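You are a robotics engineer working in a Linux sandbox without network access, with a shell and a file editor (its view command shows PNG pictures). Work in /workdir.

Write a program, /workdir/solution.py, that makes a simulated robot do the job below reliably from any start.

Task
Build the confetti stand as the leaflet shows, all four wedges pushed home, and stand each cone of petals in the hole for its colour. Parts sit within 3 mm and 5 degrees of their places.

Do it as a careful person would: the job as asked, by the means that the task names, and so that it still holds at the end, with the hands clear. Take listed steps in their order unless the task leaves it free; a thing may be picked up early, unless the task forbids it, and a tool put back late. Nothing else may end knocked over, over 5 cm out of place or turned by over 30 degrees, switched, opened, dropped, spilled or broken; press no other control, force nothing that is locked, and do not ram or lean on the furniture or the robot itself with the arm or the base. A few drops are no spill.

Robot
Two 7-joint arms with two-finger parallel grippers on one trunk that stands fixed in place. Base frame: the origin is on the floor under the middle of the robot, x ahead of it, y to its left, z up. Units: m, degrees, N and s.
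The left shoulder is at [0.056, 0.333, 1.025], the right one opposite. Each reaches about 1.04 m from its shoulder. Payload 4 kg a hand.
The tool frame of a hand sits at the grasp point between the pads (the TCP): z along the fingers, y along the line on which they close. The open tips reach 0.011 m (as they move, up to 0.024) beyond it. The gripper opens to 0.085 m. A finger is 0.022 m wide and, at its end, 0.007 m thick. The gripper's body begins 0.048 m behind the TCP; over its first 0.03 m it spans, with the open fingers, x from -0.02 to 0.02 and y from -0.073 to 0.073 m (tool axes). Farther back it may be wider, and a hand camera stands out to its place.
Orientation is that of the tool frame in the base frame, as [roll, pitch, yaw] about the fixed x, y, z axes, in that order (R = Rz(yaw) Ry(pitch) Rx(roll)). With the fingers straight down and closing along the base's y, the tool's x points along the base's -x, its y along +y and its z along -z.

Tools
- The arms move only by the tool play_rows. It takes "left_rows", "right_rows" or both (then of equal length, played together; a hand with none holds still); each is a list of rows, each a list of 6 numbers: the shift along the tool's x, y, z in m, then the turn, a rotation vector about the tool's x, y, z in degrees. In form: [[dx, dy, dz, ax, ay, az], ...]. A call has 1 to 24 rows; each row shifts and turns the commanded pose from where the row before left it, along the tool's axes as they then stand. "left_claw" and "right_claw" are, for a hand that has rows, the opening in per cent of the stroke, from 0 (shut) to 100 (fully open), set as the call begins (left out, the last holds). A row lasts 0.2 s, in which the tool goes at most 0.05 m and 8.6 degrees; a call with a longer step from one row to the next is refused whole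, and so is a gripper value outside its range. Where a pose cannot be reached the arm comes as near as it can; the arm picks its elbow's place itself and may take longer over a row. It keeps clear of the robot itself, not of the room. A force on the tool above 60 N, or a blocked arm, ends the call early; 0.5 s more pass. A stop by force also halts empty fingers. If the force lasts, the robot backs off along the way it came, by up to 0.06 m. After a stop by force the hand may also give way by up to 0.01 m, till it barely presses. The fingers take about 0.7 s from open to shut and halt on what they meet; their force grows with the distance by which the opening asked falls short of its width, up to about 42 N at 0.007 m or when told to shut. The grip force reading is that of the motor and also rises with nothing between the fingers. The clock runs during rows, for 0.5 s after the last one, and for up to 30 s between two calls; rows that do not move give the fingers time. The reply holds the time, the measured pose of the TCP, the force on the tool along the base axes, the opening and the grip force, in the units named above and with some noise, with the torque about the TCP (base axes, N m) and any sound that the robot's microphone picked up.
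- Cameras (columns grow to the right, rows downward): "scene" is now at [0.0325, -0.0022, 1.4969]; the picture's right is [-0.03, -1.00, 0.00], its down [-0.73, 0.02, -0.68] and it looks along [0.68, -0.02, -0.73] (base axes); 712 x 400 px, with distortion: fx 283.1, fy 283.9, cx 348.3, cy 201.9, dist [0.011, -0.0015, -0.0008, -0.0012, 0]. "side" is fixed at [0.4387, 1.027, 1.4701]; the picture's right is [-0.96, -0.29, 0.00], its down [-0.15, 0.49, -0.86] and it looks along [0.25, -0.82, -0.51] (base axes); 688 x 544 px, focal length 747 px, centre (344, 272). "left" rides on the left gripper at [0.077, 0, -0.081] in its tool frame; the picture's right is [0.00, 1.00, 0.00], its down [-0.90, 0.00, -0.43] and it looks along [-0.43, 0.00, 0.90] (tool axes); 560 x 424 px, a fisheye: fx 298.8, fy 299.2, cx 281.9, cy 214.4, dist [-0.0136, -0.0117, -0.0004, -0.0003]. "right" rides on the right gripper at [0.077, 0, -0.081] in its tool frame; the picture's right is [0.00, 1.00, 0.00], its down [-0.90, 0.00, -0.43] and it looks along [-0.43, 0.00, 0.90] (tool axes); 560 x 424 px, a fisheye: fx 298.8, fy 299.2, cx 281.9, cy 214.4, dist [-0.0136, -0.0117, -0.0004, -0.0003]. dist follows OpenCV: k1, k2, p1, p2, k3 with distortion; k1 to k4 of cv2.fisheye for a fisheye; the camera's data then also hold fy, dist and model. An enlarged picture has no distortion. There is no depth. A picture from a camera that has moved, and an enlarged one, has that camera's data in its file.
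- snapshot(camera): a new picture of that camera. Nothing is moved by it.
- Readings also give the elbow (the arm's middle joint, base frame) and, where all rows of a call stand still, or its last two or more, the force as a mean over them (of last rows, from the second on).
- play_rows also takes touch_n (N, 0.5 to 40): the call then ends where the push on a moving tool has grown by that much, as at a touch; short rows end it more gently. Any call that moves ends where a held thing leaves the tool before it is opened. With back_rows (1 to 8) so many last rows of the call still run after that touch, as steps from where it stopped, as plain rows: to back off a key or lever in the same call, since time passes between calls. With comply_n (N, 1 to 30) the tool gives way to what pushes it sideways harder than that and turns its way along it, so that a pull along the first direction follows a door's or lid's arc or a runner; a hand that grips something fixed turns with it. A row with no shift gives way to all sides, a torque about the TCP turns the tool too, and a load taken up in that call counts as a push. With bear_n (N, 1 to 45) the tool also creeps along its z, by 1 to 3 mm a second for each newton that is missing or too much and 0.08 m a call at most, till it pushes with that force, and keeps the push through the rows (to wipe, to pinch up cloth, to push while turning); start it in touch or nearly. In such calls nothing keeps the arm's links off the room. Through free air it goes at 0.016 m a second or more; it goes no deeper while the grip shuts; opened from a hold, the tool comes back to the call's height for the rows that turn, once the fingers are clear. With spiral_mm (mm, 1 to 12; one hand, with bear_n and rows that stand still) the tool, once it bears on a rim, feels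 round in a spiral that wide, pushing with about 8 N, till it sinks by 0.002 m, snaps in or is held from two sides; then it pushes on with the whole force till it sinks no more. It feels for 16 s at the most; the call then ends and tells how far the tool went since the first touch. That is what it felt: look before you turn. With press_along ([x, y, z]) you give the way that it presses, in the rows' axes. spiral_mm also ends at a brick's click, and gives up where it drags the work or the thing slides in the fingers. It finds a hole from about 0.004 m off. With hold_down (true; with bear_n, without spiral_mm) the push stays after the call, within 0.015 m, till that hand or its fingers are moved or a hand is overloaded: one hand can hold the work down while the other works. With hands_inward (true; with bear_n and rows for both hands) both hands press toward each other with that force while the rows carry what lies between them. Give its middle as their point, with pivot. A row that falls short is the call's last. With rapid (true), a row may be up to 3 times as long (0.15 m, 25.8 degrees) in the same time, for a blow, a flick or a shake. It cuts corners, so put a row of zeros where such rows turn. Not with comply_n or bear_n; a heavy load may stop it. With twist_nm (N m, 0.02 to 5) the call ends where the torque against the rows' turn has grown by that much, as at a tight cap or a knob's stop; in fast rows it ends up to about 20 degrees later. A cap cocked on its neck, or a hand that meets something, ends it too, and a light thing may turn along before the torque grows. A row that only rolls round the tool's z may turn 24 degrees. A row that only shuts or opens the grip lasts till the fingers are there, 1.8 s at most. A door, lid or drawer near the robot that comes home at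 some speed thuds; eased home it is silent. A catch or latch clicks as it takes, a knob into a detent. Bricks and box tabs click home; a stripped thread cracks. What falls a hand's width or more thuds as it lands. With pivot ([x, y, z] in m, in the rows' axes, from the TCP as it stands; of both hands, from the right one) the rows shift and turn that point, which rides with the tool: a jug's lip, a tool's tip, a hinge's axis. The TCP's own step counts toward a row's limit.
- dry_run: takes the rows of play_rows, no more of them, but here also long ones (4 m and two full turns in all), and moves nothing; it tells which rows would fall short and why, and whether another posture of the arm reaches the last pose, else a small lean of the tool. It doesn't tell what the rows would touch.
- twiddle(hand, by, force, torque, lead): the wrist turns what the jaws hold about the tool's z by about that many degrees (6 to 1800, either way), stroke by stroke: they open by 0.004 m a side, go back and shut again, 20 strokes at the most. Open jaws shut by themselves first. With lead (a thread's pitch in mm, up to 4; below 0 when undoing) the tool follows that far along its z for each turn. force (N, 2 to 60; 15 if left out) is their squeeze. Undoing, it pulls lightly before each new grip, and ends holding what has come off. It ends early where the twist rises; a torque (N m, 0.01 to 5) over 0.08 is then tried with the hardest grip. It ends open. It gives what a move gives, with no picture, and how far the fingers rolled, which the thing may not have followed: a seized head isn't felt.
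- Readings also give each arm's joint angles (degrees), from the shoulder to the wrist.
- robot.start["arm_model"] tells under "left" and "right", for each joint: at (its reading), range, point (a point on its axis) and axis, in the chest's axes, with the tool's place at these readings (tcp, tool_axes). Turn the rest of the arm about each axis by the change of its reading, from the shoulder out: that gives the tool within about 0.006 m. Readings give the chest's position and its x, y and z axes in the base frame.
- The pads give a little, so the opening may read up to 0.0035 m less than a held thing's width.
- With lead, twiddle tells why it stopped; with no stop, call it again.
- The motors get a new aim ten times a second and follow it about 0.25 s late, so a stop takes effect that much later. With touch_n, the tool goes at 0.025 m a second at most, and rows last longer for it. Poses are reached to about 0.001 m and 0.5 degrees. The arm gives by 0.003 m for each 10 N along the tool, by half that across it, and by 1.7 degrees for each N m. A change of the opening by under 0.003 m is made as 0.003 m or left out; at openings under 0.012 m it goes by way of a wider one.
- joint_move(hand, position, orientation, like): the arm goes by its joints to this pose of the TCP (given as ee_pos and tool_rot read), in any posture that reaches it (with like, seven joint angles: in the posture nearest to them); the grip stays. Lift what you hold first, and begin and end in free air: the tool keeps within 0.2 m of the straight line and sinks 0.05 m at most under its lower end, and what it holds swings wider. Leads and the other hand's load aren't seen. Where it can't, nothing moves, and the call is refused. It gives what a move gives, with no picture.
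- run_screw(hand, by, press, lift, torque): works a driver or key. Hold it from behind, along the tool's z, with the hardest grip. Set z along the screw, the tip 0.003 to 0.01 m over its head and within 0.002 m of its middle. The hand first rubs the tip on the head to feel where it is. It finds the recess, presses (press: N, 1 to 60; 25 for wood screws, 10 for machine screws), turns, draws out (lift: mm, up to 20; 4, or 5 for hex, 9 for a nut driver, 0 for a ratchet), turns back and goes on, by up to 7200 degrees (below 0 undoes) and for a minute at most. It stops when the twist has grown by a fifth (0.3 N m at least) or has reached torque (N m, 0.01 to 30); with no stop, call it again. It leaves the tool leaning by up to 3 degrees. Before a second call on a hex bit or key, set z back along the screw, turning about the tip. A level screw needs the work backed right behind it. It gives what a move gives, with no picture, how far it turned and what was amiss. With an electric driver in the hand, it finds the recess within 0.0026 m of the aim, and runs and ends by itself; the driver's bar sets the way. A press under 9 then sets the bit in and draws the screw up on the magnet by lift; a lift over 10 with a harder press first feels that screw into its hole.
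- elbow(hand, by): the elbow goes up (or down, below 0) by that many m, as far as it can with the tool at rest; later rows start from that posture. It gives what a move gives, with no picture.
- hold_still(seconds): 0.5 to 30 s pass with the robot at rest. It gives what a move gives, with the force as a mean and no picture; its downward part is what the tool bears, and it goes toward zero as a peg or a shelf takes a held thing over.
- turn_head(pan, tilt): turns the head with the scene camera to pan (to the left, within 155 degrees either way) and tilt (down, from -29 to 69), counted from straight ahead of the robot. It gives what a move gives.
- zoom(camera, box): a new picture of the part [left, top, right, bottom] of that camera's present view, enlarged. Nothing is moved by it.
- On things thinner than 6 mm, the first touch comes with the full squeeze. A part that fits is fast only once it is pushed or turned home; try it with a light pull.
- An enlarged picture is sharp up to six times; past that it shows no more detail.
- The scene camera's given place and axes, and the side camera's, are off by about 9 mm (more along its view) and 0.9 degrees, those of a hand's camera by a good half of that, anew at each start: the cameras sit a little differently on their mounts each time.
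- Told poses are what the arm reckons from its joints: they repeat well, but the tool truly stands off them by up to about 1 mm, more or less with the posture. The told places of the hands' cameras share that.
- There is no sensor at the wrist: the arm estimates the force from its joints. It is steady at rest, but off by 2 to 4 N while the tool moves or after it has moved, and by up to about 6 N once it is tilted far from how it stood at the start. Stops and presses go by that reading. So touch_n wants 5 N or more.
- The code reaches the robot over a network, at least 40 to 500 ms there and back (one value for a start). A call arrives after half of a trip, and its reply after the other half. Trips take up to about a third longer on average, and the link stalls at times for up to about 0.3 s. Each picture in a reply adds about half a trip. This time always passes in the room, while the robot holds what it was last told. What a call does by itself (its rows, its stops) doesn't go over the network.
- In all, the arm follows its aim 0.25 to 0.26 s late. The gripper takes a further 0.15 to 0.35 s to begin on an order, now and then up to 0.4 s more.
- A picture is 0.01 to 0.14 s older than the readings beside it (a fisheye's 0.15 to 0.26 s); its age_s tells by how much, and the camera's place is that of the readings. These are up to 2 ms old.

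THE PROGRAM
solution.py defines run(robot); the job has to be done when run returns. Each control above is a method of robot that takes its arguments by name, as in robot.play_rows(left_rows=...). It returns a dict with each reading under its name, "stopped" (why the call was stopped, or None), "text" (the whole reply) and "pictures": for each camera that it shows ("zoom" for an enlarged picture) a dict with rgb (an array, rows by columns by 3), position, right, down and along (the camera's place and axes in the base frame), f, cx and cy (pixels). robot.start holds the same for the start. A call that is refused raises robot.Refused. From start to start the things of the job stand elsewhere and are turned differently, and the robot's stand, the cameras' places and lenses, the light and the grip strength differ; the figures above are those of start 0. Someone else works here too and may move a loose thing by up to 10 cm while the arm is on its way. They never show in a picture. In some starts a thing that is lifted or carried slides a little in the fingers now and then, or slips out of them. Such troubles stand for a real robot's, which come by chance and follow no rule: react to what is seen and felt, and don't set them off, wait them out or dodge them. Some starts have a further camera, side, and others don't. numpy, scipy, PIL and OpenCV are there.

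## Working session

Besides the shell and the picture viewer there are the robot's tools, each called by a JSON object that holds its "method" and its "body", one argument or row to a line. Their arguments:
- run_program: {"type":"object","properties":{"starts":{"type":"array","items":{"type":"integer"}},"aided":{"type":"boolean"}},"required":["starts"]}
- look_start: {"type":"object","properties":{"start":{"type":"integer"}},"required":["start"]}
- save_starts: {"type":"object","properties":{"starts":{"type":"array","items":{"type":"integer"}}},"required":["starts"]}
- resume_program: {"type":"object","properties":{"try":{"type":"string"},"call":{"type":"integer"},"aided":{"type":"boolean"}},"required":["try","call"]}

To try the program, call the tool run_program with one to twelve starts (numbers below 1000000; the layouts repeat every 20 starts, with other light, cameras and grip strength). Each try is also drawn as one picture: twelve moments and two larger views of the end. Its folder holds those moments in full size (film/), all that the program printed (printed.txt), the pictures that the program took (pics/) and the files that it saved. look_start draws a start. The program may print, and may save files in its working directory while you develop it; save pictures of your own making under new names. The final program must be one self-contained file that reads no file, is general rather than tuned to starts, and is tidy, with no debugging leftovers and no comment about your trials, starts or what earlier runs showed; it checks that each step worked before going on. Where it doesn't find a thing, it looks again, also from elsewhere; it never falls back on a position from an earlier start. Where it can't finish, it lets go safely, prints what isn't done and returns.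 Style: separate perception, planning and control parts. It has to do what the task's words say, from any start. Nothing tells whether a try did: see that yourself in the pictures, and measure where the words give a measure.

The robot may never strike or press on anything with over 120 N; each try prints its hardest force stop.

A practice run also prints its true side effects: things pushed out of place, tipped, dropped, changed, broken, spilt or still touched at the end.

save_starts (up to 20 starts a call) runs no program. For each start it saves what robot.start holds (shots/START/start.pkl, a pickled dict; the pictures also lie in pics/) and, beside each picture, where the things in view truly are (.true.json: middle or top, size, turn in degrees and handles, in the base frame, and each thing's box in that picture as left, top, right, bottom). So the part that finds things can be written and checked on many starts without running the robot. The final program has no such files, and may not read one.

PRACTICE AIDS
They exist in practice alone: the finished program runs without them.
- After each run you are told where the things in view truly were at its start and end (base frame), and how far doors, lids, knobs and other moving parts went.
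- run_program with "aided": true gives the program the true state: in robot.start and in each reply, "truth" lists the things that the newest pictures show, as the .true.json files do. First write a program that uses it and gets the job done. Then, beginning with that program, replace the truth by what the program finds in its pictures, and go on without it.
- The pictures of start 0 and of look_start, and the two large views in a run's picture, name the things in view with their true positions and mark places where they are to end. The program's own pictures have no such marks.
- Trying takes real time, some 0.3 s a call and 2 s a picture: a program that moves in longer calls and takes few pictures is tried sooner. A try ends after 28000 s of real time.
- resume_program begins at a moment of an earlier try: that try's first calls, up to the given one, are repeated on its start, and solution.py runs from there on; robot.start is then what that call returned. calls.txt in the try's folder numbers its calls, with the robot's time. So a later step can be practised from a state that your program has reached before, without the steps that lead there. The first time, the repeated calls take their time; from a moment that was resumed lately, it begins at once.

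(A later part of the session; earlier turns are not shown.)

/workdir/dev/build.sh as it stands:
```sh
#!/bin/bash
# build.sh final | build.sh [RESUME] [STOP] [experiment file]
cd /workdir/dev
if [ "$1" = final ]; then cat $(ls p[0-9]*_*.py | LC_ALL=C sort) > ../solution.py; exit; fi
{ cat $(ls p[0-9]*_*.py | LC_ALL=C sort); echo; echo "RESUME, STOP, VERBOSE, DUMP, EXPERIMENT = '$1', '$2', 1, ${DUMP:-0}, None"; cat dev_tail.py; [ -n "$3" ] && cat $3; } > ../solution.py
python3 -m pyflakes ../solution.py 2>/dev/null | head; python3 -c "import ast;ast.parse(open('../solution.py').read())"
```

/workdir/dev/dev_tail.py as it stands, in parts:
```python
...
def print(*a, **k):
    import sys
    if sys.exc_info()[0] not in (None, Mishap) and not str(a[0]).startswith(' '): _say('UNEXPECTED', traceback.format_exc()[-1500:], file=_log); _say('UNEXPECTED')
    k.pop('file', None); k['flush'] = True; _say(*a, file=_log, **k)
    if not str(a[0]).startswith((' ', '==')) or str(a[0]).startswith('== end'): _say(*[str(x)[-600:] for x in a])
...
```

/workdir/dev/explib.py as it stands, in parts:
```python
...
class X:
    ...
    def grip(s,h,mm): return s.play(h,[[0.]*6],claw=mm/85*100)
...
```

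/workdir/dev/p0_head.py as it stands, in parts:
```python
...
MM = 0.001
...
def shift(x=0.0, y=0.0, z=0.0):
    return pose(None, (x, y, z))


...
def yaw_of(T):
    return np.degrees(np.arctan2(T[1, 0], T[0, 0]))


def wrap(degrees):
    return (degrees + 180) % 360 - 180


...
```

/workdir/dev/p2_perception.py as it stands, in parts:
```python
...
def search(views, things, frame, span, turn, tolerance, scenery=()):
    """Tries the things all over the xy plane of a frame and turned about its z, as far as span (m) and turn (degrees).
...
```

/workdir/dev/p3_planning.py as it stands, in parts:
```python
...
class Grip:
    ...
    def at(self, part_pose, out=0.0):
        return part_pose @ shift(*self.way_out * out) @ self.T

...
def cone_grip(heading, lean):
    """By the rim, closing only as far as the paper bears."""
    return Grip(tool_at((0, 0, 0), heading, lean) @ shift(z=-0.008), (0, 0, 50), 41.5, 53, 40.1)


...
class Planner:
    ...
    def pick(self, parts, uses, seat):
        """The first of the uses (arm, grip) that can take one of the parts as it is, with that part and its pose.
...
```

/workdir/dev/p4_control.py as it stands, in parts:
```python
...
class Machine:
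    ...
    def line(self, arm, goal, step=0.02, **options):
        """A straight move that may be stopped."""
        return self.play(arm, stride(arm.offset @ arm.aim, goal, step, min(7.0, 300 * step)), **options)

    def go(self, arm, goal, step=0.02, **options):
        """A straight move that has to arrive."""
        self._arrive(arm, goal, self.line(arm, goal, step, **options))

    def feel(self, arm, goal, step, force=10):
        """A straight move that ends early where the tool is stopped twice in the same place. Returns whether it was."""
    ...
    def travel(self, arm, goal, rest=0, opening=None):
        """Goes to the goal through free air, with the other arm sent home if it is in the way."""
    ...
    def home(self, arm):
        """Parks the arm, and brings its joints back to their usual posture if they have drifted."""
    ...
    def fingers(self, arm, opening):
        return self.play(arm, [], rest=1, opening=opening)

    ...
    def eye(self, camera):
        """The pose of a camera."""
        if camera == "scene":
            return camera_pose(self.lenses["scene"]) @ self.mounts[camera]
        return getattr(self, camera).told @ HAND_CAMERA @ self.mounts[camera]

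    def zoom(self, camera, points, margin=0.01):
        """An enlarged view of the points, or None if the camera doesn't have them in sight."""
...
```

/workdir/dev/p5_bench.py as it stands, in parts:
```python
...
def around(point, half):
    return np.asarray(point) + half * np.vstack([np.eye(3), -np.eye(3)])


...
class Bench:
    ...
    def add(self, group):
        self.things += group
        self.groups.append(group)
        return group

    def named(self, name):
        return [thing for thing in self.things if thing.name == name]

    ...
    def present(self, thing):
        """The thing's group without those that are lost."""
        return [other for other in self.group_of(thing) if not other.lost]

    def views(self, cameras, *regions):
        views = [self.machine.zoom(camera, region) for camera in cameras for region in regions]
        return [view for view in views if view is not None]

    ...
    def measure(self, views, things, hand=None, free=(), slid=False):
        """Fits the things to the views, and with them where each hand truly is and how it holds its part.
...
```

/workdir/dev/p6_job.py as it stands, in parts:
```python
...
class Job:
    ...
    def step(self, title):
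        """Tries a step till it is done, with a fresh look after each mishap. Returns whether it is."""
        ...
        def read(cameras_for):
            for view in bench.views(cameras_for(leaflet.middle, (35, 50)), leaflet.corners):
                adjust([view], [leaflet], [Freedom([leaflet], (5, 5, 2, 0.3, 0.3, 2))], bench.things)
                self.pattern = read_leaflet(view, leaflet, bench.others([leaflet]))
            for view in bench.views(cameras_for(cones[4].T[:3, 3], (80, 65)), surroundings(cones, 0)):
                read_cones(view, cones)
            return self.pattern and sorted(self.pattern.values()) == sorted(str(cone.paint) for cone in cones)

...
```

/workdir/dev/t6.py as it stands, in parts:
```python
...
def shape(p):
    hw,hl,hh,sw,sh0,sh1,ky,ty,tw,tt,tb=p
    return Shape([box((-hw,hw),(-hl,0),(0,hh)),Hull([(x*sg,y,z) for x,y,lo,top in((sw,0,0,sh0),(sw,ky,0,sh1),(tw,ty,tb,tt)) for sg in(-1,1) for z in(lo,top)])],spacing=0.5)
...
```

```bash
cd /workdir/dev; ls ../runs | sed 's/_start.*//' | uniq -c | tail -12; ls ../runs/021_start10 | grep -v -E "pkl|jpg"; cat > t24.py <<'E'
import re,glob,sys
for run in sys.argv[1:]:
  for d in sorted(glob.glob(f'/workdir/runs/{run}_start*')):
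    L=open(d+'/log.txt').read().split('\n'); out=[]; lean=''
    for i,l in enumerate(L):
        if l.startswith('  PICK cone (') : 
            m=re.findall(r'array\(\[([^\]]*)\]',l); z=float(m[0].split(',')[2]); import math; lean=round(math.degrees(math.acos(min(1,z/8)))/10)*10
        m=re.search(r"n=1 \{'left_claw': (4[4-9]\.\d)\}.*gap=([\d.]+)/([\d.]+)",l)
        if m and lean!='':
            n=re.search(r'gap=([\d.]+)/([\d.]+)',L[i+1]) 
            out.append(f"{lean}:{m[2]}/{m[3]}"+(f">{n[2]}" if n else '')+('L' if 'left the tool' in l else '')+('C' if 'crack' in l+L[i+1] else '')); c=m[1]
    if out: print(d[-11:],c,' '.join(out))
E
python3 t24.py 018 019 020 021 023 024
```

```text
      1 013
      1 014
      1 015
      2 016
      1 017
      1 018
      4 019
      8 020
      6 021
      4 022
      8 023
     12 024
calls.txt
film
film.png
log.txt
pics
printed.txt
solution.py
```

```bash
cd /workdir/dev; ls x_*.py; for d in ../runs/022_start*; do echo $d; grep -E "left_claw|crack" $d/log.txt | sed -E 's/ (p|F|M|q)=\[[^]]*\]//g; s/play_ l //; s/left_claw//' | cut -c1-110 | awk '{printf "%s %s %s %s| ", $4,$5,$6,$7} END {print ""}' | cut -c1-1500; done 2>/dev/null | head -8
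```

```text
x_cone.py
x_d1.py
x_drop.py
../runs/022_start12
{'': 62.4} gap=53.3/0.1 | {'': 48.0} gap=41.8/0.4 | {'': 55.3} gap=47.5/0.1 | {'': 62.4} gap=53.6/0.0 | {'': 47.8} gap=41.0/1.1 | {'': 55.3} gap=47.2/0.1 | {'': 62.4} gap=52.9/0.1 | {'': 47.5} gap=41.0/0.8 | {'': 55.3} gap=47.2/0.1 | {'': 62.4} gap=53.3/0.1 | {'': 47.3} gap=41.0/2.0 | {'': 55.3} gap=47.2/0.1 | {'': 62.4} gap=53.3/0.1 | {'': 47.1} gap=41.0/2.0 | {'': 55.3} gap=46.8/0.0 | {'': 62.4} gap=52.9/0.2 | {'': 46.8} gap=41.0/2.1 | {'': 55.3} gap=46.8/0.0 | {'': 62.4} gap=52.9/0.1 | {'': 46.6} gap=41.0/1.6 | {'': 55.3} gap=46.8/0.0 | {'': 62.4} gap=52.9/0.0 | {'': 46.4} gap=39.6/0.6 | {'': 55.3} gap=46.8/0.0 | {'': 62.4} gap=52.9/0.0 | {'': 46.1} gap=41.0/3.3 | {'': 55.3} gap=47.5/0.0 | {'': 62.4} gap=53.6/0.1 | {'': 45.9} gap=40.7/4.9 | {'': 55.3} gap=47.2/0.1 | 
../runs/022_start13
{'': 62.4} gap=53.2/0.0 | {'': 48.0} gap=41.6/1.1 | {'': 55.3} gap=47.1/0.0 | {'': 62.4} gap=53.2/0.0 | {'': 47.8} gap=41.2/1.2 | {'': 55.3} gap=46.7/0.1 | {'': 62.4} gap=52.8/0.1 | {'': 47.5} gap=41.6/0.6 | {'': 55.3} gap=47.1/0.2 | {'': 62.4} gap=53.2/0.0 | {'': 47.3} gap=41.6/2.3 | {'': 55.3} gap=46.7/0.1 | {'': 62.4} gap=52.8/0.1 | {'': 47.1} gap=41.2/2.7 | {'': 55.3} gap=46.7/0.0 | {'': 62.4} gap=52.8/0.1 | {'': 46.8} gap=41.2/2.5 | {'': 55.3} gap=47.7/0.1 | {'': 62.4} gap=53.6/0.1 | {'': 46.6} gap=41.2/2.7 | {'': 55.3} gap=47.7/0.1 | {'': 62.4} gap=53.6/0.0 | {'': 46.4} gap=41.2/2.5 | {'': 55.3} gap=47.7/0.1 | {'': 62.4} gap=53.6/0.1 | {'': 46.1} gap=40.9/11.3 | {'': 55.3} gap=46.7/0.1 | {'': 62.4} gap=52.8/0.1 | {'': 45.9} gap=41.2/3.7 | {'': 55.3} gap=47.1/0.0 | 
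../runs/022_start14
{'': 62.4} gap=53.1/0.1 | {'': 48.0} gap=41.6/0.5 | {'': 55.3} gap=47.7/0.0 | {'': 62.4} gap=53.6/0.0 | {'': 47.8} gap=41.3/1.4 | {'': 55.3} gap=46.7/0.1 | {'': 62.4} gap=52.8/0.1 | {'': 47.5} gap=41.3/0.6 | {'': 55.3} gap=47.2/0.1 | {'': 62.4} gap=53.1/0.1 | {'': 47.3} gap=41.6/1.7 | {'': 55.3} gap=46.7/0.0 | {'': 62.4} gap=52.8/0.0 | {'': 47.1} gap=41.3/2.5 | {'': 55.3} gap=47.7/0.1 | {'': 62.4} gap=53.6/0.1 | {'': 46.8} gap=41.3/3.1 | {'': 55.3} gap=47.7/0.0 | {'': 62.4} gap=53.6/0.0 | {'': 46.6} gap=41.3/3.5 | {'': 55.3} gap=47.7/0.0 | {'': 62.4} gap=53.6/0.0 | {'': 46.4} gap=41.3/3.7 | {'': 55.3} gap=47.7/0.0 | {'': 62.4} gap=53.6/0.1 | {'': 46.1} gap=41.3/3.5 | {'': 55.3} gap=47.7/0.0 | {'': 62.4} gap=53.6/0.0 | {'': 45.9} gap=40.8/5.5 | {'': 55.3} gap=47.2/0.1 | 
../runs/022_start3
{'': 62.4} gap=53.2/0.1 | {'': 48.0} gap=41.6/0.5 | {'': 55.3} gap=47.5/0.1 | {'': 62.4} gap=53.7/0.0 | {'': 47.8} gap=41.3/1.3 | {'': 55.3} gap=47.3/0.0 | {'': 62.4} gap=53.2/0.0 | {'': 47.5} gap=41.6/2.1 | {'': 55.3} gap=46.7/0.1 | {'': 62.4} gap=52.9/0.0 | {'': 47.3} gap=41.3/2.1 | {'': 55.3} gap=46.7/0.1 | {'': 62.4} gap=52.9/0.1 | {'': 47.1} gap=41.3/2.6 | {'': 55.3} gap=46.7/0.0 | {'': 62.4} gap=52.9/0.1 | {'': 46.8} gap=41.3/2.2 | {'': 55.3} gap=46.7/0.0 | {'': 62.4} gap=52.9/0.0 | {'': 46.6} gap=41.6/2.5 | {'': 55.3} gap=46.7/0.1 | {'': 62.4} gap=52.9/0.1 | {'': 46.4} gap=41.3/1.9 | {'': 55.3} gap=46.7/0.1 | {'': 62.4} gap=52.9/0.0 | {'': 46.1} gap=41.3/3.0 | {'': 55.3} gap=46.7/0.1 | {'': 62.4} gap=53.7/0.0 | {'': 45.9} gap=41.3/3.8 | {'': 55.3} gap=47.5/0.0 | 
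```

```bash
cd /workdir/dev; grep -n -A3 "^def cone_grip" ../runs/02[01]_start1*/solution.py | head -8 | cut -c1-200; grep -m3 -E "PICK cone" ../runs/024_start18/log.txt | cut -c1-120;  sed -i "s/l.startswith('  PICK cone (') /'PICK cone' in l and 'array' in l/; s/(4\[4-9\]\\\\.\\\\d)/(4[4-9][.\\\\d]*)/" t24.py; grep -m2 "left_claw': 47" ../runs/024_start18/log.txt | cut -c1-150
```

```text
../runs/021_start10/solution.py:1061:def cone_grip(heading, lean):
../runs/021_start10/solution.py-1062-    """By the rim, closing only as far as the paper bears."""
../runs/021_start10/solution.py-1063-    return Grip(tool_at((0, 0, 0), heading, lean) @ shift(z=-0.008), (0, 0, 50), 41.5, 53, 40.8)
../runs/021_start10/solution.py-1064-
--
../runs/021_start11/solution.py:1061:def cone_grip(heading, lean):
../runs/021_start11/solution.py-1062-    """By the rim, closing only as far as the paper bears."""
../runs/021_start11/solution.py-1063-    return Grip(tool_at((0, 0, 0), heading, lean) @ shift(z=-0.008), (0, 0, 50), 41.5, 53, 40.8)
  PICK cone   ('left', array([ -3.9,   4.7,   5.1, 133.1, -62.1,  62.1]), array([572.6, 410.4, 856.5,   0. ,   0. ,  -3.
  PICK cone   ('left', array([ -3.9,   4.7,   5.1, 133.1, -62.1,  62.1]), array([572.2, 409.8, 856.5,  -1.3,   2.8,  -9.
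  PICK cone   ('left', array([ -3.9,   4.7,   5.1, 133.1, -62.1,  62.1]), array([571.6, 409.3, 855.7,   0.4,   0.5,   2.
  #335 t=580 play_ l n=1 {'left_claw': 47.1} p=[828.5 125.7 929.5] F=[ 0.  -0.6 -0.3] M=[0.07 0.21 0.24] gap=40.3/0.0 q=[ 15  58  -9  38  17  60 -22] 
  #382 t=665 play_ l n=1 {'left_claw': 47.1} p=[763.5 127.1 888.7] F=[-0.6 -0.9 -0.9] M=[0.13 0.16 0.14] gap=39.6/0.0 q=[ 12  51 -15  65  29  44 -35] 
```

```bash
cd /workdir/dev; cat > t24.py <<'E'
import re,glob,sys,math
for run in sys.argv[1:]:
  for d in sorted(glob.glob(f'/workdir/runs/{run}_start*')):
    L=open(d+'/log.txt').read().split('\n'); out=[]; lean=''; seen=set()
    for i,l in enumerate(L):
        if 'PICK cone' in l and 'array' in l:
            m=re.findall(r'array\(\[([^\]]*)\]',l); z=float(m[0].split(',')[2]); lean=round(math.degrees(math.acos(min(1,z/8)))/10)*10
            p=[float(x) for x in m[1].split(',')]; key=(round(p[0]/15),round(p[1]/15))
        m=re.search(r"n=1 \{'left_claw': (4[4-9][.\d]*)\}.*gap=([\d.]+)/([\d.]+)",l)
        if m and lean!='':
            n=re.search(r'gap=([\d.]+)/([\d.]+)',L[i+1]) 
            if key not in seen: out.append(f"{lean}:{m[2]}/{m[3]}"+(f">{n[2]}" if n else '')+('L' if 'left the tool' in l else '')+('C' if 'crack' in l+L[i+1] else ''))
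            c=m[1]; seen.add(key)
    if out: print(d[-11:],c,' '.join(out))
E
python3 t24.py 020 021 023 024
```

```text
021_start10 48.0 50:41.6/1.5>1.9 50:41.6/0.8>0.8 40:41.3/0.2>0.1 40:41.6/0.3>0.5 60:41.3/1.5>1.6 40:41.6/1.2>0.9 40:41.6/1.2>0.7 40:41.6/1.9>2.0 30:41.3/1.1>1.1 40:41.6/0.2>0.3
021_start11 48.0 50:41.3/1.5>0.7 50:41.5/0.8>0.3 40:41.3/1.4>1.0 40:41.5/0.9>0.4 60:41.5/0.1>0.1 40:41.5/0.0>0.2 40:41.3/1.4>1.7 40:41.5/0.5>0.6 50:41.5/0.3>0.0
021_start12 48.0 50:41.8/0.5>0.7 50:41.8/0.4>0.3 50:41.0/0.7>0.7 40:41.8/1.1>0.6 60:41.8/0.1>0.2 40:41.8/0.7>0.6 40:41.8/1.5>1.2 50:41.8/0.4>0.4 40:41.8/0.2>0.1 40:41.0/1.7>0.9
021_start13 48.0 50:41.6/1.4>1.3 40:41.6/0.5>1.1 40:41.6/0.8>0.1 40:41.6/0.4>0.2 60:41.2/0.6>1.3 40:41.6/0.2>0.9 40:41.6/0.8>0.2 40:41.6/1.9>1.3 40:41.2/0.7>0.2 40:41.2/0.4>0.5
021_start14 48.0 40:41.6/1.9>1.4 50:41.6/1.0>1.4 40:41.3/0.7>0.0 40:41.6/0.6>0.7 60:41.3/1.4>1.9 40:41.6/1.8>0.6 40:41.6/0.7>0.4 40:41.6/0.3>0.0 40:41.3/2.0>1.3 40:41.3/0.5>0.4
021_start15 48.0 50:41.6/1.9>1.8 50:41.6/1.3>1.1 50:41.6/0.6>0.7 50:41.6/0.4>0.8 60:41.2/1.3>1.5 40:41.6/1.0>1.3 40:41.6/0.5>0.0 40:41.6/0.7>0.3 50:41.2/1.8>1.3 40:41.2/0.9>0.4 60:41.6/0.4>1.0
024_start16 47.2 50:40.0/24.5>1.9 50:42.4/0.1>0.1L 50:40.0/24.5>0.7 50:48.9/0.1>0.0L
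024_start17 47.2 40:39.6/26.7>0.0 40:41.6/2.0>1.8 40:41.2/2.6>2.4 60:41.6/1.7>1.1 30:41.2/2.6>1.8 40:41.2/2.9>2.6 50:42.1/0.1>0.1LC
024_start18 47.2 50:40.3/0.2>0.1L
024_start19 47.2 50:41.6/3.2>2.2 40:41.3/3.8>3.6 40:41.3/2.1>1.3 40:41.6/3.2>3.4 30:41.6/1.6>1.4 40:41.3/3.1>3.2 40:41.6/1.9>1.6 40:41.3/2.8>2.9 40:41.6/0.0>0.0LC
024_start20 47.2 40:39.8/20.3>1.1 40:39.4/18.7>0.1 40:39.8/19.4>1.0 40:41.7/2.4>2.1 40:41.3/1.9>1.9 40:43.7/1.7>0.2L 30:40.6/0.0>0.2L 40:41.3/2.1>1.9 40:40.2/20.6>0.0
024_start21 47.2 50:41.6/1.8>2.5 40:41.6/3.0>2.5 40:41.3/1.6>0.9 40:41.6/2.8>3.1 30:41.6/1.1>1.7 40:41.3/3.0>3.1 40:41.6/0.1>0.1LC
024_start22 47.2 40:40.1/20.0>0.0 40:48.5/1.0>0.0L 40:40.8/16.0>1.2 40:41.5/2.0>1.9 40:41.5/2.6>2.3 30:41.3/2.0>2.5 40:41.5/2.4>1.8 40:41.3/2.1>2.5 50:44.4/1.8>0.0L 50:40.8/0.5>0.1
024_start23 47.2 40:39.9/18.3>2.1 40:41.7/2.6>1.6 40:41.7/2.2>2.4 40:41.1/2.1>2.4 40:41.7/2.4>2.4 30:41.1/1.8>1.7 40:41.7/2.2>2.6 40:41.7/1.5>2.3
024_start24 47.2 50:40.0/19.7>1.1 50:47.4/1.7>0.0L 50:41.1/1.9>2.6 40:39.6/19.5>1.6
024_start25 47.2 50:42.3/0.0>0.6L 50:42.0/0.0>0.8L 60:41.3/0.8>0.9 50:41.6/2.7>2.4 60:41.6/2.7>3.3 40:39.9/25.9>1.9 40:41.3/2.4>2.7 50:48.3/0.0>0.1L 50:40.3/0.0>0.2 50:41.6/1.9>1.9 50:41.3/2.4>3.2
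024_start26 47.2 40:41.7/2.0>1.8 40:41.7/2.9>2.7 40:41.1/1.1>1.2 40:41.1/3.1>2.7 60:41.1/0.9>0.6 40:41.7/2.3>2.2 40:41.1/3.8>3.1 40:41.7/2.0>1.8 50:41.1/2.0>2.8 50:41.1/1.3>0.6
024_start28 47.2 50:41.7/1.9>1.4 50:41.7/3.2>3.6 50:41.2/1.1>1.1 50:41.7/3.0>2.3 40:41.7/1.8>2.1 40:41.7/3.0>3.2 40:40.3/0.1>0.0L
```

```bash
cd /workdir/dev; diff <(sed -n '/def cone(self/,/^def run/p' ../runs/022_start12/solution.py) <(sed -n '/def cone(self/,/^def run/p' ../runs/024_start18/solution.py); grep -n "CONE_PROUD =" ../runs/02[124]_start1[028]/solution.py; cat x_cone.py; grep -h "def close_on" -A14 ../runs/022_start12/solution.py | diff - <(grep -h "def close_on" -A14 ../runs/024_start18/solution.py); for s in 16 17 23; do n=$(grep -m1 "== cone 1 from the right on the upper" ../runs/024_start$s/log.txt | sed -E 's/.*call ([0-9]+).*/\1/'); ./lg 024_start$s $((n+4)) $((n+15)) 170 | grep -v misplacement; done; python3 - <<'E'
import cv2,numpy as np,glob
fs=['/workdir/runs/024_start18/m0445.jpg','/workdir/runs/024_start18/m0453.jpg','/workdir/runs/024_start21/m0536.jpg','/workdir/runs/024_start21/m0543.jpg']
im=[cv2.imread(f) for f in fs]; w=max(i.shape[1] for i in im)
im=[np.pad(i,((0,0),(0,w-i.shape[1]),(0,0))) for i in im]
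cv2.imwrite('/tmp/a.jpg',np.vstack([np.hstack(im[:2]),np.hstack(im[2:])]))
E
```

```text
5c5
<             return shelf.T @ shift(0, y * MM, CONE_PROUD * MM)
---
>             return shelf.T @ shift(0, y * MM, CONE_PROUD["shelf"] * MM)
7c7
<         cones = [cone for cone in self.loose("cone") if self.colours[cone] == self.pattern[tier, y]]
---
>         cones = [cone for cone in self.loose("cone") if cone.paint == self.pattern[tier, y]]
10c10
<             return self.settle(seated, seat(), ["scene"])
---
>             return self.settle(seated, seat(), ["scene", *self.bench.hover(seat()[:3, 3], 0.25)])
23c23
<         machine.go(arm, shift(z=0.001) @ seat() @ inverse(arm.grip), 0.008)
---
>         machine.go(arm, shift(z=0.0025) @ seat() @ inverse(arm.grip), 0.008)
../runs/021_start10/solution.py:308:CONE_PROUD = 24.5                                    # a cone's rim over the board that holds it
../runs/021_start12/solution.py:308:CONE_PROUD = 24.5                                    # a cone's rim over the board that holds it
../runs/022_start12/solution.py:308:CONE_PROUD = 24.5                                    # a cone's rim over the board that holds it
../runs/024_start18/solution.py:321:CONE_PROUD = {"tray": 24.5, "shelf": 23}             # a cone's rim over the board that holds it
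def EXPERIMENT(job):
    job.step('finding the kit')
    m, arm, r = job.machine, job.machine.left, job.machine.robot
    cones = sorted(job.bench.named('cone'), key=lambda c: (round(c.T[0, 3] / .03), c.T[1, 3]))
    ims = []
    for c, sq in zip(cones, (40.8, 40.6, 40.4, 40.2, 40.0, 39.8, 39.6, 39.4, 39.2, 39.0)):
        try:
            uses = [(arm, Grip(cone_grip(h, l).T, (0, 0, 50), 41.5, 53, sq)) for l in (40, 30, 50) for h in (-30, 0)]
            a, grip, part, part.T = job.planner.pick([c], uses, c.T)
            job.hands.take(arm, c, grip, 0.06)
            fs = []
            for _ in range(4):
                m.play(arm, [], rest=1); fs.append(r.last['left_gripper_force'])
            v = m.zoom('left', c.corners); ims.append(cv2.resize(v.rgb[:, :, ::-1], (280, 212)))
            print('SQ', sq, round(arm.gap * 1000, 1), fs, (c.origin[:2, 3] * 1000).round())
            m.go(arm, shift(z=.001) @ c.origin @ inverse(arm.grip), .008); job.hands.release(arm, 0.047); c.T = c.origin
        except Mishap as e:
            print('SQ', sq, e); c.lost_at = None
            if arm.held: arm.let_go()
            m.fingers(arm, .053); m.go(arm, shift(z=.05) @ arm.T)
            v = m.zoom('left', c.corners); ims.append(cv2.resize(v.rgb[:, :, ::-1], (280, 212)))
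    m.home(arm)
    cv2.imwrite('cones.jpg', np.vstack([np.hstack(ims[:5]), np.hstack(ims[5:])]))
 MEASURE #427 ['s', 'l'] tray:0.76/368
 #428 t=865 l n=3 p=[575.7 400.9 891.7] F=[-1.8 0.2 1.9] gap=53.6/0.1 q=[-14 42 32 109 99 -73 -37] 
 #429 t=867 l n=9 {'touch_n': 10} p=[574.6 401.2 861.] F=[-0.6 0.9 1.8] gap=53.6/0.1 q=[-14 45 30 110 96 -71 -33] 
 #430 t=869 l n=1 {'claw': 47.2} p=[574.7 401.3 861.5] F=[-1.3 1.2 2.1] gap=40.0/24.5 q=[-14 45 30 110 96 -71 -33] 
 #431 t=870 l n=15 p=[574.5 401.2 867.3] F=[-0.2 0.3 0.] gap=41.1/1.9 q=[-14 45 32 110 96 -72 -34] STOP2: the held thing left the tool; the commanded pose is now the 
cone 1 from the right on the upper shelf: the cone slipped out of the fingers
 #432 t=872 l n=6 p=[543.9 435.6 905.7] F=[-0.8 -1. 0.] gap=40.8/2.4 q=[-18 40 34 110 103 -76 -36] 
 #433 t=875 l n=9 p=[539.4 459.2 1070.6] F=[-3.4 0.8 0.4] gap=40.8/1.7 q=[33 33 86 88 135 -81 -127] 
 #434 t=887 joint l n=0 p=[539.9 459.7 1070.1] F=[-1.3 1.4 0.] gap=40.8/1.8 q=[-15 16 4 86 -6 65 21] 
 REFIND carrier True (3s)
 REFIND base True (22s)
 REFIND rack True (9s)
 REFIND holder True (6s)
 REFIND tray True (19s)
 REFIND leaflet True (10s)
 MEASURE #454 ['s', 'l'] tray:0.87/381[0.2 -0.9 -0. 0. 0. -0.1]
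 #455 t=852 l n=3 p=[554.9 381. 894.3] F=[-2.9 -2.5 1.8] gap=53.6/0.1 q=[-18 32 15 112 112 -52 -51] 
 #456 t=854 l n=9 {'touch_n': 10} p=[554.3 379.7 863.5] F=[-3.9 -1. 1.2] gap=53.6/0.0 q=[-19 36 14 113 108 -50 -45] 
 #457 t=856 l n=1 {'claw': 47.2} p=[554.3 380.1 863.7] F=[-4.3 -0.7 1.2] gap=39.6/26.7 q=[-19 36 14 113 108 -50 -45] 
 #458 t=857 l n=15 p=[555.1 380.1 874.7] F=[-4. -0.9 1.] gap=42.3/0.0 q=[-18 34 14 113 110 -51 -48] STOP3: the held thing left the tool; the commanded pose is now the 
cone 1 from the right on the upper shelf: the cone slipped out of the fingers
 #459 t=859 l n=6 p=[528.8 408.9 920.5] F=[-2. -2.6 1.6] gap=40.5/1.9 q=[-21 28 18 112 117 -57 -52] 
 #460 t=864 l n=19 p=[539.4 458.9 1071.1] F=[-1.3 -1.8 0.8] gap=39.1/0.1 q=[-42 18 -33 85 8 65 9] 
 #461 t=866 joint l n=0 p=[539.7 460.4 1069.8] F=[-1.4 -0.4 1.9] gap=39.1/0.1 q=[-17 15 2 86 -6 64 21] 
 REFIND carrier True (4s)
 REFIND base True (28s)
 REFIND rack True (8s)
 REFIND holder True (9s)
 REFIND tray True (23s)
 REFIND leaflet True (10s)
 MEASURE #436 ['s', 'l'] tray:0.82/384
 #437 t=965 l n=3 p=[613.7 477.4 893.7] F=[-0.9 0.4 1.5] gap=52.8/0.1 q=[-35 42 0 89 130 -57 -64] 
 #438 t=968 l n=9 {'touch_n': 10} p=[614.1 477.6 864.1] F=[-1.5 -1. 1.6] gap=52.8/0.0 q=[-35 45 0 90 128 -54 -60] 
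 #439 t=970 l n=1 {'claw': 47.2} p=[613.7 477.8 863.6] F=[-0.8 -0.1 2.2] gap=39.9/18.3 q=[-35 45 0 90 128 -54 -60] 
 #440 t=971 l n=15 p=[613.6 477.9 866.2] F=[-0.9 -1.5 2.3] gap=41.7/2.1 q=[-35 44 0 90 128 -54 -60] STOP1: the held thing left the tool; the commanded pose is now the 
cone 1 from the right on the upper shelf: the cone slipped out of the fingers
 #441 t=973 l n=6 p=[588.6 507.2 912.1] F=[-1.7 -0.1 0.4] gap=41.7/2.4 q=[-38 40 2 89 131 -61 -62] 
 #442 t=979 l n=21 p=[539.2 459.5 1070.9] F=[-0.6 1.1 0.1] gap=39.9/0.0 q=[-44 19 -36 85 9 65 8] 
 #443 t=982 joint l n=0 p=[540.6 460.3 1069.7] F=[-1.1 -0.2 -0.9] gap=39.9/0.0 q=[-16 16 2 86 -6 65 20] 
 REFIND carrier True (6s)
 REFIND base True (35s)
 REFIND rack True (9s)
 REFIND holder True (6s)
 REFIND tray True (14s)
 REFIND leaflet True (11s)
```

View /tmp/a.jpg

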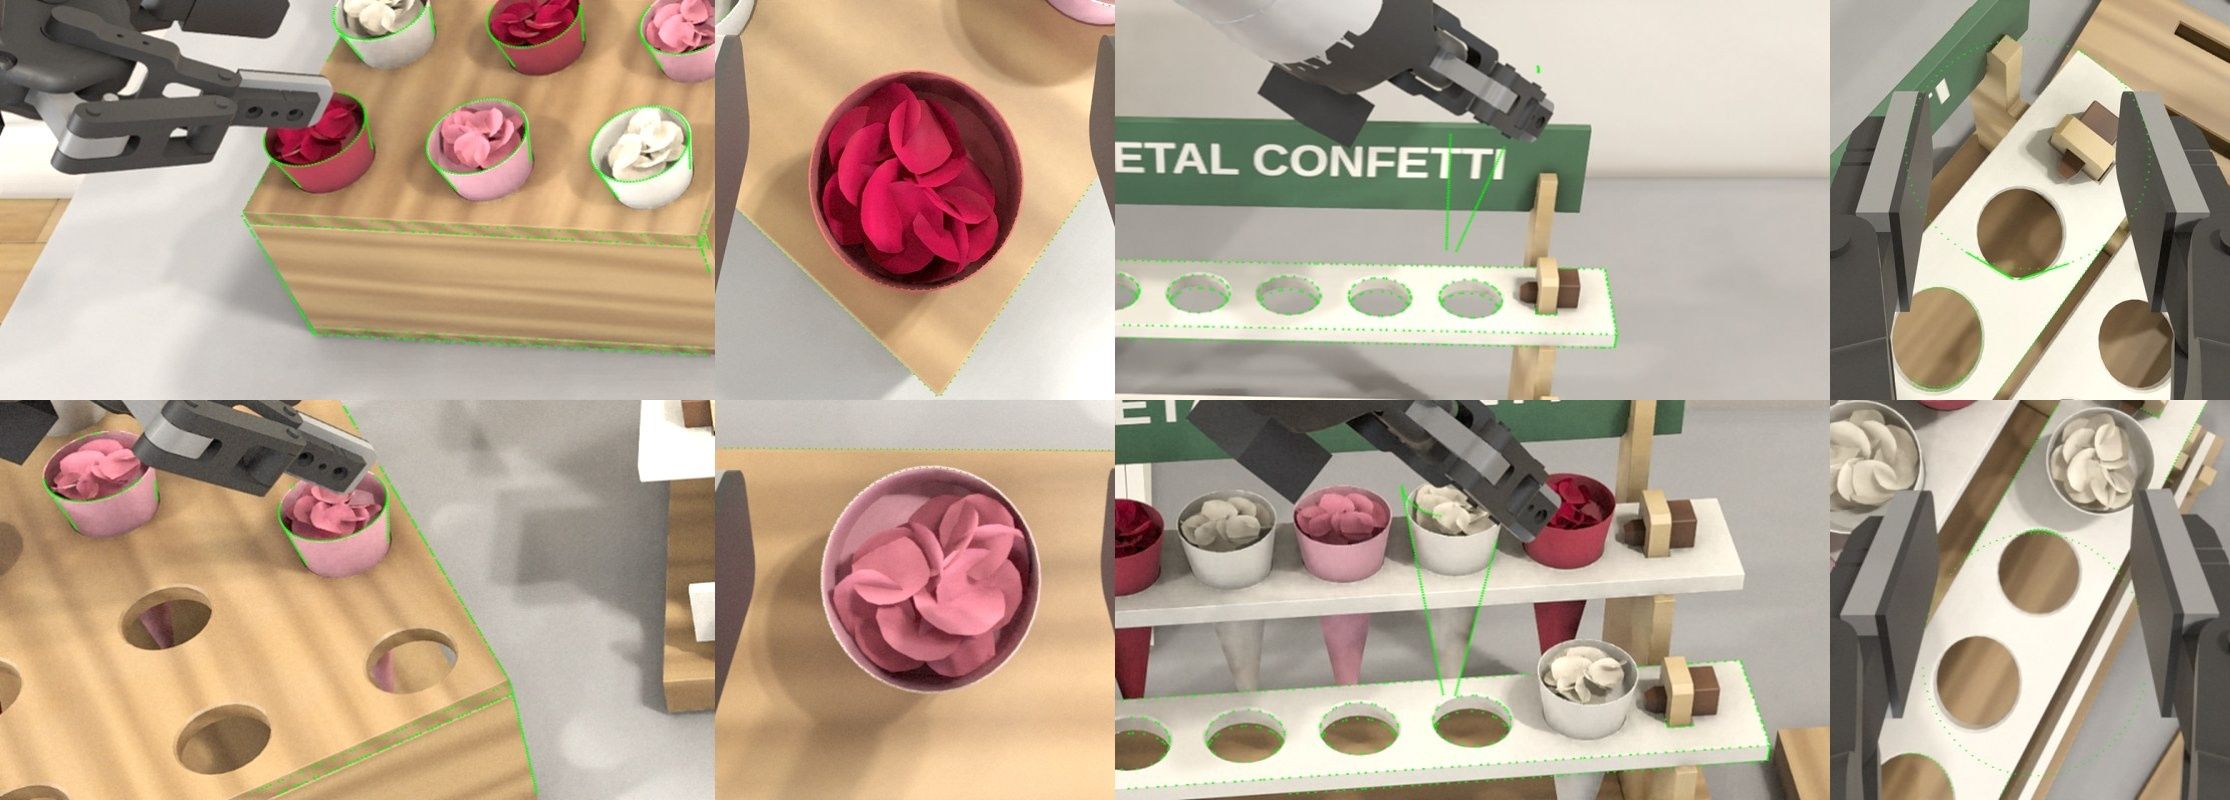

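```bash
cd /workdir/dev; cat > x_cone.py <<'E'
def EXPERIMENT(job):
    job.step('finding the kit')
    m, arm, r, b = job.machine, job.machine.left, job.machine.robot, job.bench
    tray = b.named('tray')[0]
    flip = int(round(tray.T[0, 3] * 1e5)) % 2
    def rd():
        x = r.last; return f"{x['left_finger_gap'] * 1000:.1f}/{x['left_gripper_force']}" + 'L' * ('left the' in (x['stopped'] or '')) + 'C' * ('crack' in x['text'])
    def pic(): return r.zoom(camera='left', box=[200, 180, 360, 300])['pictures']['zoom']['rgb'].astype(float)
    for k, c in enumerate(b.named('cone')):
        try:
            uses = [(arm, cone_grip(-40, l)) for l in (40, 50, 30)]
            a, grip, part, part.T = job.planner.pick([c], uses, np.eye(4))
            m.travel(arm, grip.at(c.T, 1), rest=3, opening=grip.opening)
            b.measure(b.views(['scene', 'left'], np.vstack([c.corners, around(c.middle, .025)])), b.present(c), arm)
            m.go(arm, grip.at(c.T, .6)); m.feel(arm, grip.at(c.T), .005)
            out = []; two = (k + flip) % 2
            for sq in (40.9, 40.7, 40.5, 40.3, 40.1):
                if two: m.fingers(arm, .0445)
                m.fingers(arm, sq * MM); s = [rd()]
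                p0 = pic()
                m.line(arm, shift(z=.012) @ grip.at(c.T), .008); s.append(rd())
                d = np.abs(pic() - p0).mean()
                m.line(arm, shift(z=.001) @ grip.at(c.T), .008); s.append(rd())
                m.fingers(arm, .053); m.line(arm, grip.at(c.T), .008)
                out.append(' '.join(s) + f' d{d:.0f}')
            print('  SQ', k, 'two' if two else 'one', f'h{wrap(np.degrees(np.arctan2(arm.T[1, 2], arm.T[0, 2])) - yaw_of(tray.T)):.0f}', ' | '.join(out))
            m.go(arm, grip.at(c.T, 1))
        except Exception as e:
            print('  SQ', k, repr(e)); m.fingers(arm, .053); m.line(arm, shift(z=.05) @ arm.T)
    m.home(arm)
E
./build.sh "" "" x_cone.py
```

```text
(no output)
```

{"method": "run_program", "body": {
  "starts": [17,18,20,24],
  "aided": true
}}

```text
start 17: the program ran to its end; ended at 566 s after 476 calls; force stops 0; side effects: stand cone broken; picture: runs/025_start17/film.png
truly, at the start (base frame, m): stand base middle [0.776, -0.009, 0.751], turned -91.0 degrees; stand side middle [0.732, -0.234, 0.845], turned -100.0 degrees; stand side middle [0.721, -0.293, 0.845], turned -100.0 degrees; front rail middle [0.664, -0.403, 0.761], turned 3.0 degrees; sign board middle [0.667, -0.453, 0.772], turned 3.0 degrees; cone shelf middle [0.524, 0.003, 0.758], turned -91.0 degrees; locking wedge middle [0.512, -0.248, 0.747], turned 103.0 degrees; locking wedge middle [0.558, -0.28, 0.747], turned -123.0 degrees; cone shelf middle [0.61, 0.002, 0.758], turned -91.0 degrees; locking wedge middle [0.603, -0.205, 0.747], turned 90.0 degrees; locking wedge middle [0.602, -0.326, 0.747], turned -90.0 degrees; confetti cone middle [0.626, 0.398, 0.802], turned -72.0 degrees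; confetti cone middle [0.717, 0.352, 0.802], turned -22.0 degrees; confetti cone middle [0.558, 0.376, 0.802], turned 28.0 degrees; confetti cone middle [0.671, 0.262, 0.802], turned 78.0 degrees; confetti cone middle [0.786, 0.375, 0.802], turned 128.0 degrees
truly, at the end (base frame, m): stand base middle [0.776, -0.009, 0.751], turned -91.0 degrees; stand side middle [0.732, -0.234, 0.845], turned -100.0 degrees; stand side middle [0.721, -0.293, 0.845], turned -100.0 degrees; front rail middle [0.664, -0.403, 0.761], turned 3.0 degrees; sign board middle [0.667, -0.453, 0.772], turned 3.0 degrees; cone shelf middle [0.524, 0.003, 0.758], turned -91.0 degrees; locking wedge middle [0.512, -0.248, 0.747], turned 103.0 degrees; locking wedge middle [0.558, -0.28, 0.747], turned -123.0 degrees; cone shelf middle [0.61, 0.002, 0.758], turned -91.0 degrees; locking wedge middle [0.603, -0.205, 0.747], turned 90.0 degrees; locking wedge middle [0.602, -0.326, 0.747], turned -90.0 degrees; confetti cone middle [0.626, 0.399, 0.802], turned -74.0 degrees; confetti cone middle [0.718, 0.351, 0.802], turned -17.0 degrees; confetti cone middle [0.558, 0.375, 0.802], turned 26.0 degrees; confetti cone middle [0.67, 0.261, 0.802], turned 75.0 degrees; confetti cone middle [0.785, 0.375, 0.801], turned 131.0 degrees
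== end t=566 calls=476 real=677 left: 20

start 18: the program ran to its end; ended at 509 s after 476 calls; force stops 0; side effects: none; picture: runs/025_start18/film.png
truly, at the start (base frame, m): stand base middle [0.805, -0.015, 0.751], turned -92.0 degrees; stand side middle [0.783, -0.239, 0.845], turned -84.0 degrees; stand side middle [0.789, -0.299, 0.845], turned -84.0 degrees; front rail middle [0.727, -0.366, 0.761], turned 1.0 degrees; sign board middle [0.727, -0.416, 0.772], turned 1.0 degrees; cone shelf middle [0.539, -0.026, 0.758], turned -84.0 degrees; locking wedge middle [0.539, -0.244, 0.747], turned 126.0 degrees; locking wedge middle [0.529, -0.322, 0.747], turned -93.0 degrees; cone shelf middle [0.625, -0.017, 0.758], turned -84.0 degrees; locking wedge middle [0.653, -0.228, 0.747], turned 104.0 degrees; locking wedge middle [0.597, -0.3, 0.747], turned -87.0 degrees; confetti cone middle [0.644, 0.405, 0.802], turned -94.0 degrees; confetti cone middle [0.711, 0.328, 0.802], turned -44.0 degrees; confetti cone middle [0.572, 0.409, 0.802], turned 6.0 degrees; confetti cone middle [0.635, 0.261, 0.802], turned 56.0 degrees; confetti cone middle [0.783, 0.324, 0.802], turned 106.0 degrees
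truly, at the end (base frame, m): stand base middle [0.805, -0.015, 0.751], turned -92.0 degrees; stand side middle [0.783, -0.239, 0.845], turned -84.0 degrees; stand side middle [0.789, -0.299, 0.845], turned -84.0 degrees; front rail middle [0.727, -0.366, 0.761], turned 1.0 degrees; sign board middle [0.727, -0.416, 0.772], turned 1.0 degrees; cone shelf middle [0.539, -0.026, 0.758], turned -84.0 degrees; locking wedge middle [0.539, -0.244, 0.747], turned 126.0 degrees; locking wedge middle [0.529, -0.322, 0.747], turned -93.0 degrees; cone shelf middle [0.625, -0.017, 0.758], turned -84.0 degrees; locking wedge middle [0.653, -0.228, 0.747], turned 104.0 degrees; locking wedge middle [0.597, -0.3, 0.747], turned -87.0 degrees; confetti cone middle [0.643, 0.405, 0.802], turned -106.0 degrees; confetti cone middle [0.711, 0.328, 0.802], turned -41.0 degrees; confetti cone middle [0.572, 0.409, 0.802], turned 4.0 degrees; confetti cone middle [0.635, 0.261, 0.802], turned 54.0 degrees; confetti cone middle [0.784, 0.324, 0.802], turned 109.0 degrees
== end t=509 calls=476 real=621 left: 20

start 20: the program ran to its end; ended at 619 s after 476 calls; force stops 0; side effects: none; picture: runs/025_start20/film.png
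truly, at the start (base frame, m): stand base middle [0.778, -0.018, 0.751], turned -90.0 degrees; stand side middle [0.74, -0.25, 0.845], turned -94.0 degrees; stand side middle [0.735, -0.309, 0.845], turned -94.0 degrees; front rail middle [0.702, -0.416, 0.761], turned -9.0 degrees; sign board middle [0.694, -0.466, 0.772], turned -9.0 degrees; cone shelf middle [0.532, -0.019, 0.758], turned -94.0 degrees; locking wedge middle [0.536, -0.241, 0.747], turned 102.0 degrees; locking wedge middle [0.52, -0.298, 0.747], turned -76.0 degrees; cone shelf middle [0.618, -0.025, 0.758], turned -94.0 degrees; locking wedge middle [0.58, -0.251, 0.747], turned 92.0 degrees; locking wedge middle [0.564, -0.299, 0.747], turned -114.0 degrees; confetti cone middle [0.63, 0.387, 0.802], turned -77.0 degrees; confetti cone middle [0.717, 0.334, 0.802], turned -27.0 degrees; confetti cone middle [0.56, 0.37, 0.802], turned 23.0 degrees; confetti cone middle [0.663, 0.247, 0.802], turned 73.0 degrees; confetti cone middle [0.787, 0.35, 0.802], turned 123.0 degrees
truly, at the end (base frame, m): stand base middle [0.778, -0.018, 0.751], turned -90.0 degrees; stand side middle [0.74, -0.25, 0.845], turned -94.0 degrees; stand side middle [0.735, -0.309, 0.845], turned -94.0 degrees; front rail middle [0.702, -0.416, 0.761], turned -9.0 degrees; sign board middle [0.694, -0.466, 0.772], turned -9.0 degrees; cone shelf middle [0.532, -0.019, 0.758], turned -94.0 degrees; locking wedge middle [0.536, -0.241, 0.747], turned 102.0 degrees; locking wedge middle [0.52, -0.298, 0.747], turned -76.0 degrees; cone shelf middle [0.618, -0.025, 0.758], turned -94.0 degrees; locking wedge middle [0.58, -0.251, 0.747], turned 92.0 degrees; locking wedge middle [0.564, -0.299, 0.747], turned -114.0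 degrees; confetti cone middle [0.631, 0.387, 0.802], turned -80.0 degrees; confetti cone middle [0.715, 0.334, 0.802], turned -24.0 degrees; confetti cone middle [0.56, 0.369, 0.802], turned 21.0 degrees; confetti cone middle [0.664, 0.246, 0.802], turned 71.0 degrees; confetti cone middle [0.787, 0.351, 0.802], turned 126.0 degrees
== end t=618 calls=476 real=741 left: 20

start 24: the program ran to its end; ended at 663 s after 476 calls; force stops 0; side effects: none; picture: runs/025_start24/film.png
truly, at the start (base frame, m): stand base middle [0.801, -0.021, 0.751], turned -86.0 degrees; stand side middle [0.765, -0.249, 0.845], turned -89.0 degrees; stand side middle [0.765, -0.309, 0.845], turned -89.0 degrees; front rail middle [0.731, -0.411, 0.761], turned 2.0 degrees; sign board middle [0.733, -0.461, 0.772], turned 2.0 degrees; cone shelf middle [0.545, -0.019, 0.758], turned -87.0 degrees; locking wedge middle [0.52, -0.246, 0.747], turned 84.0 degrees; locking wedge middle [0.521, -0.342, 0.747], turned -78.0 degrees; cone shelf middle [0.631, -0.015, 0.758], turned -87.0 degrees; locking wedge middle [0.582, -0.232, 0.747], turned 80.0 degrees; locking wedge middle [0.614, -0.314, 0.747], turned -84.0 degrees; confetti cone middle [0.615, 0.41, 0.802], turned -70.0 degrees; confetti cone middle [0.708, 0.367, 0.802], turned -20.0 degrees; confetti cone middle [0.548, 0.385, 0.802], turned 30.0 degrees; confetti cone middle [0.665, 0.275, 0.802], turned 80.0 degrees; confetti cone middle [0.775, 0.392, 0.802], turned 130.0 degrees
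truly, at the end (base frame, m): stand base middle [0.801, -0.021, 0.751], turned -86.0 degrees; stand side middle [0.765, -0.249, 0.845], turned -89.0 degrees; stand side middle [0.765, -0.309, 0.845], turned -89.0 degrees; front rail middle [0.731, -0.411, 0.761], turned 2.0 degrees; sign board middle [0.733, -0.461, 0.772], turned 2.0 degrees; cone shelf middle [0.545, -0.019, 0.758], turned -87.0 degrees; locking wedge middle [0.52, -0.246, 0.747], turned 84.0 degrees; locking wedge middle [0.521, -0.342, 0.747], turned -78.0 degrees; cone shelf middle [0.631, -0.015, 0.758], turned -87.0 degrees; locking wedge middle [0.582, -0.232, 0.747], turned 80.0 degrees; locking wedge middle [0.614, -0.314, 0.747], turned -84.0 degrees; confetti cone middle [0.615, 0.41, 0.802], turned -76.0 degrees; confetti cone middle [0.708, 0.367, 0.802], turned -17.0 degrees; confetti cone middle [0.549, 0.385, 0.802], turned 28.0 degrees; confetti cone middle [0.664, 0.274, 0.802], turned 78.0 degrees; confetti cone middle [0.776, 0.391, 0.801], turned 133.0 degrees
== end t=662 calls=476 real=768 left: 20
```

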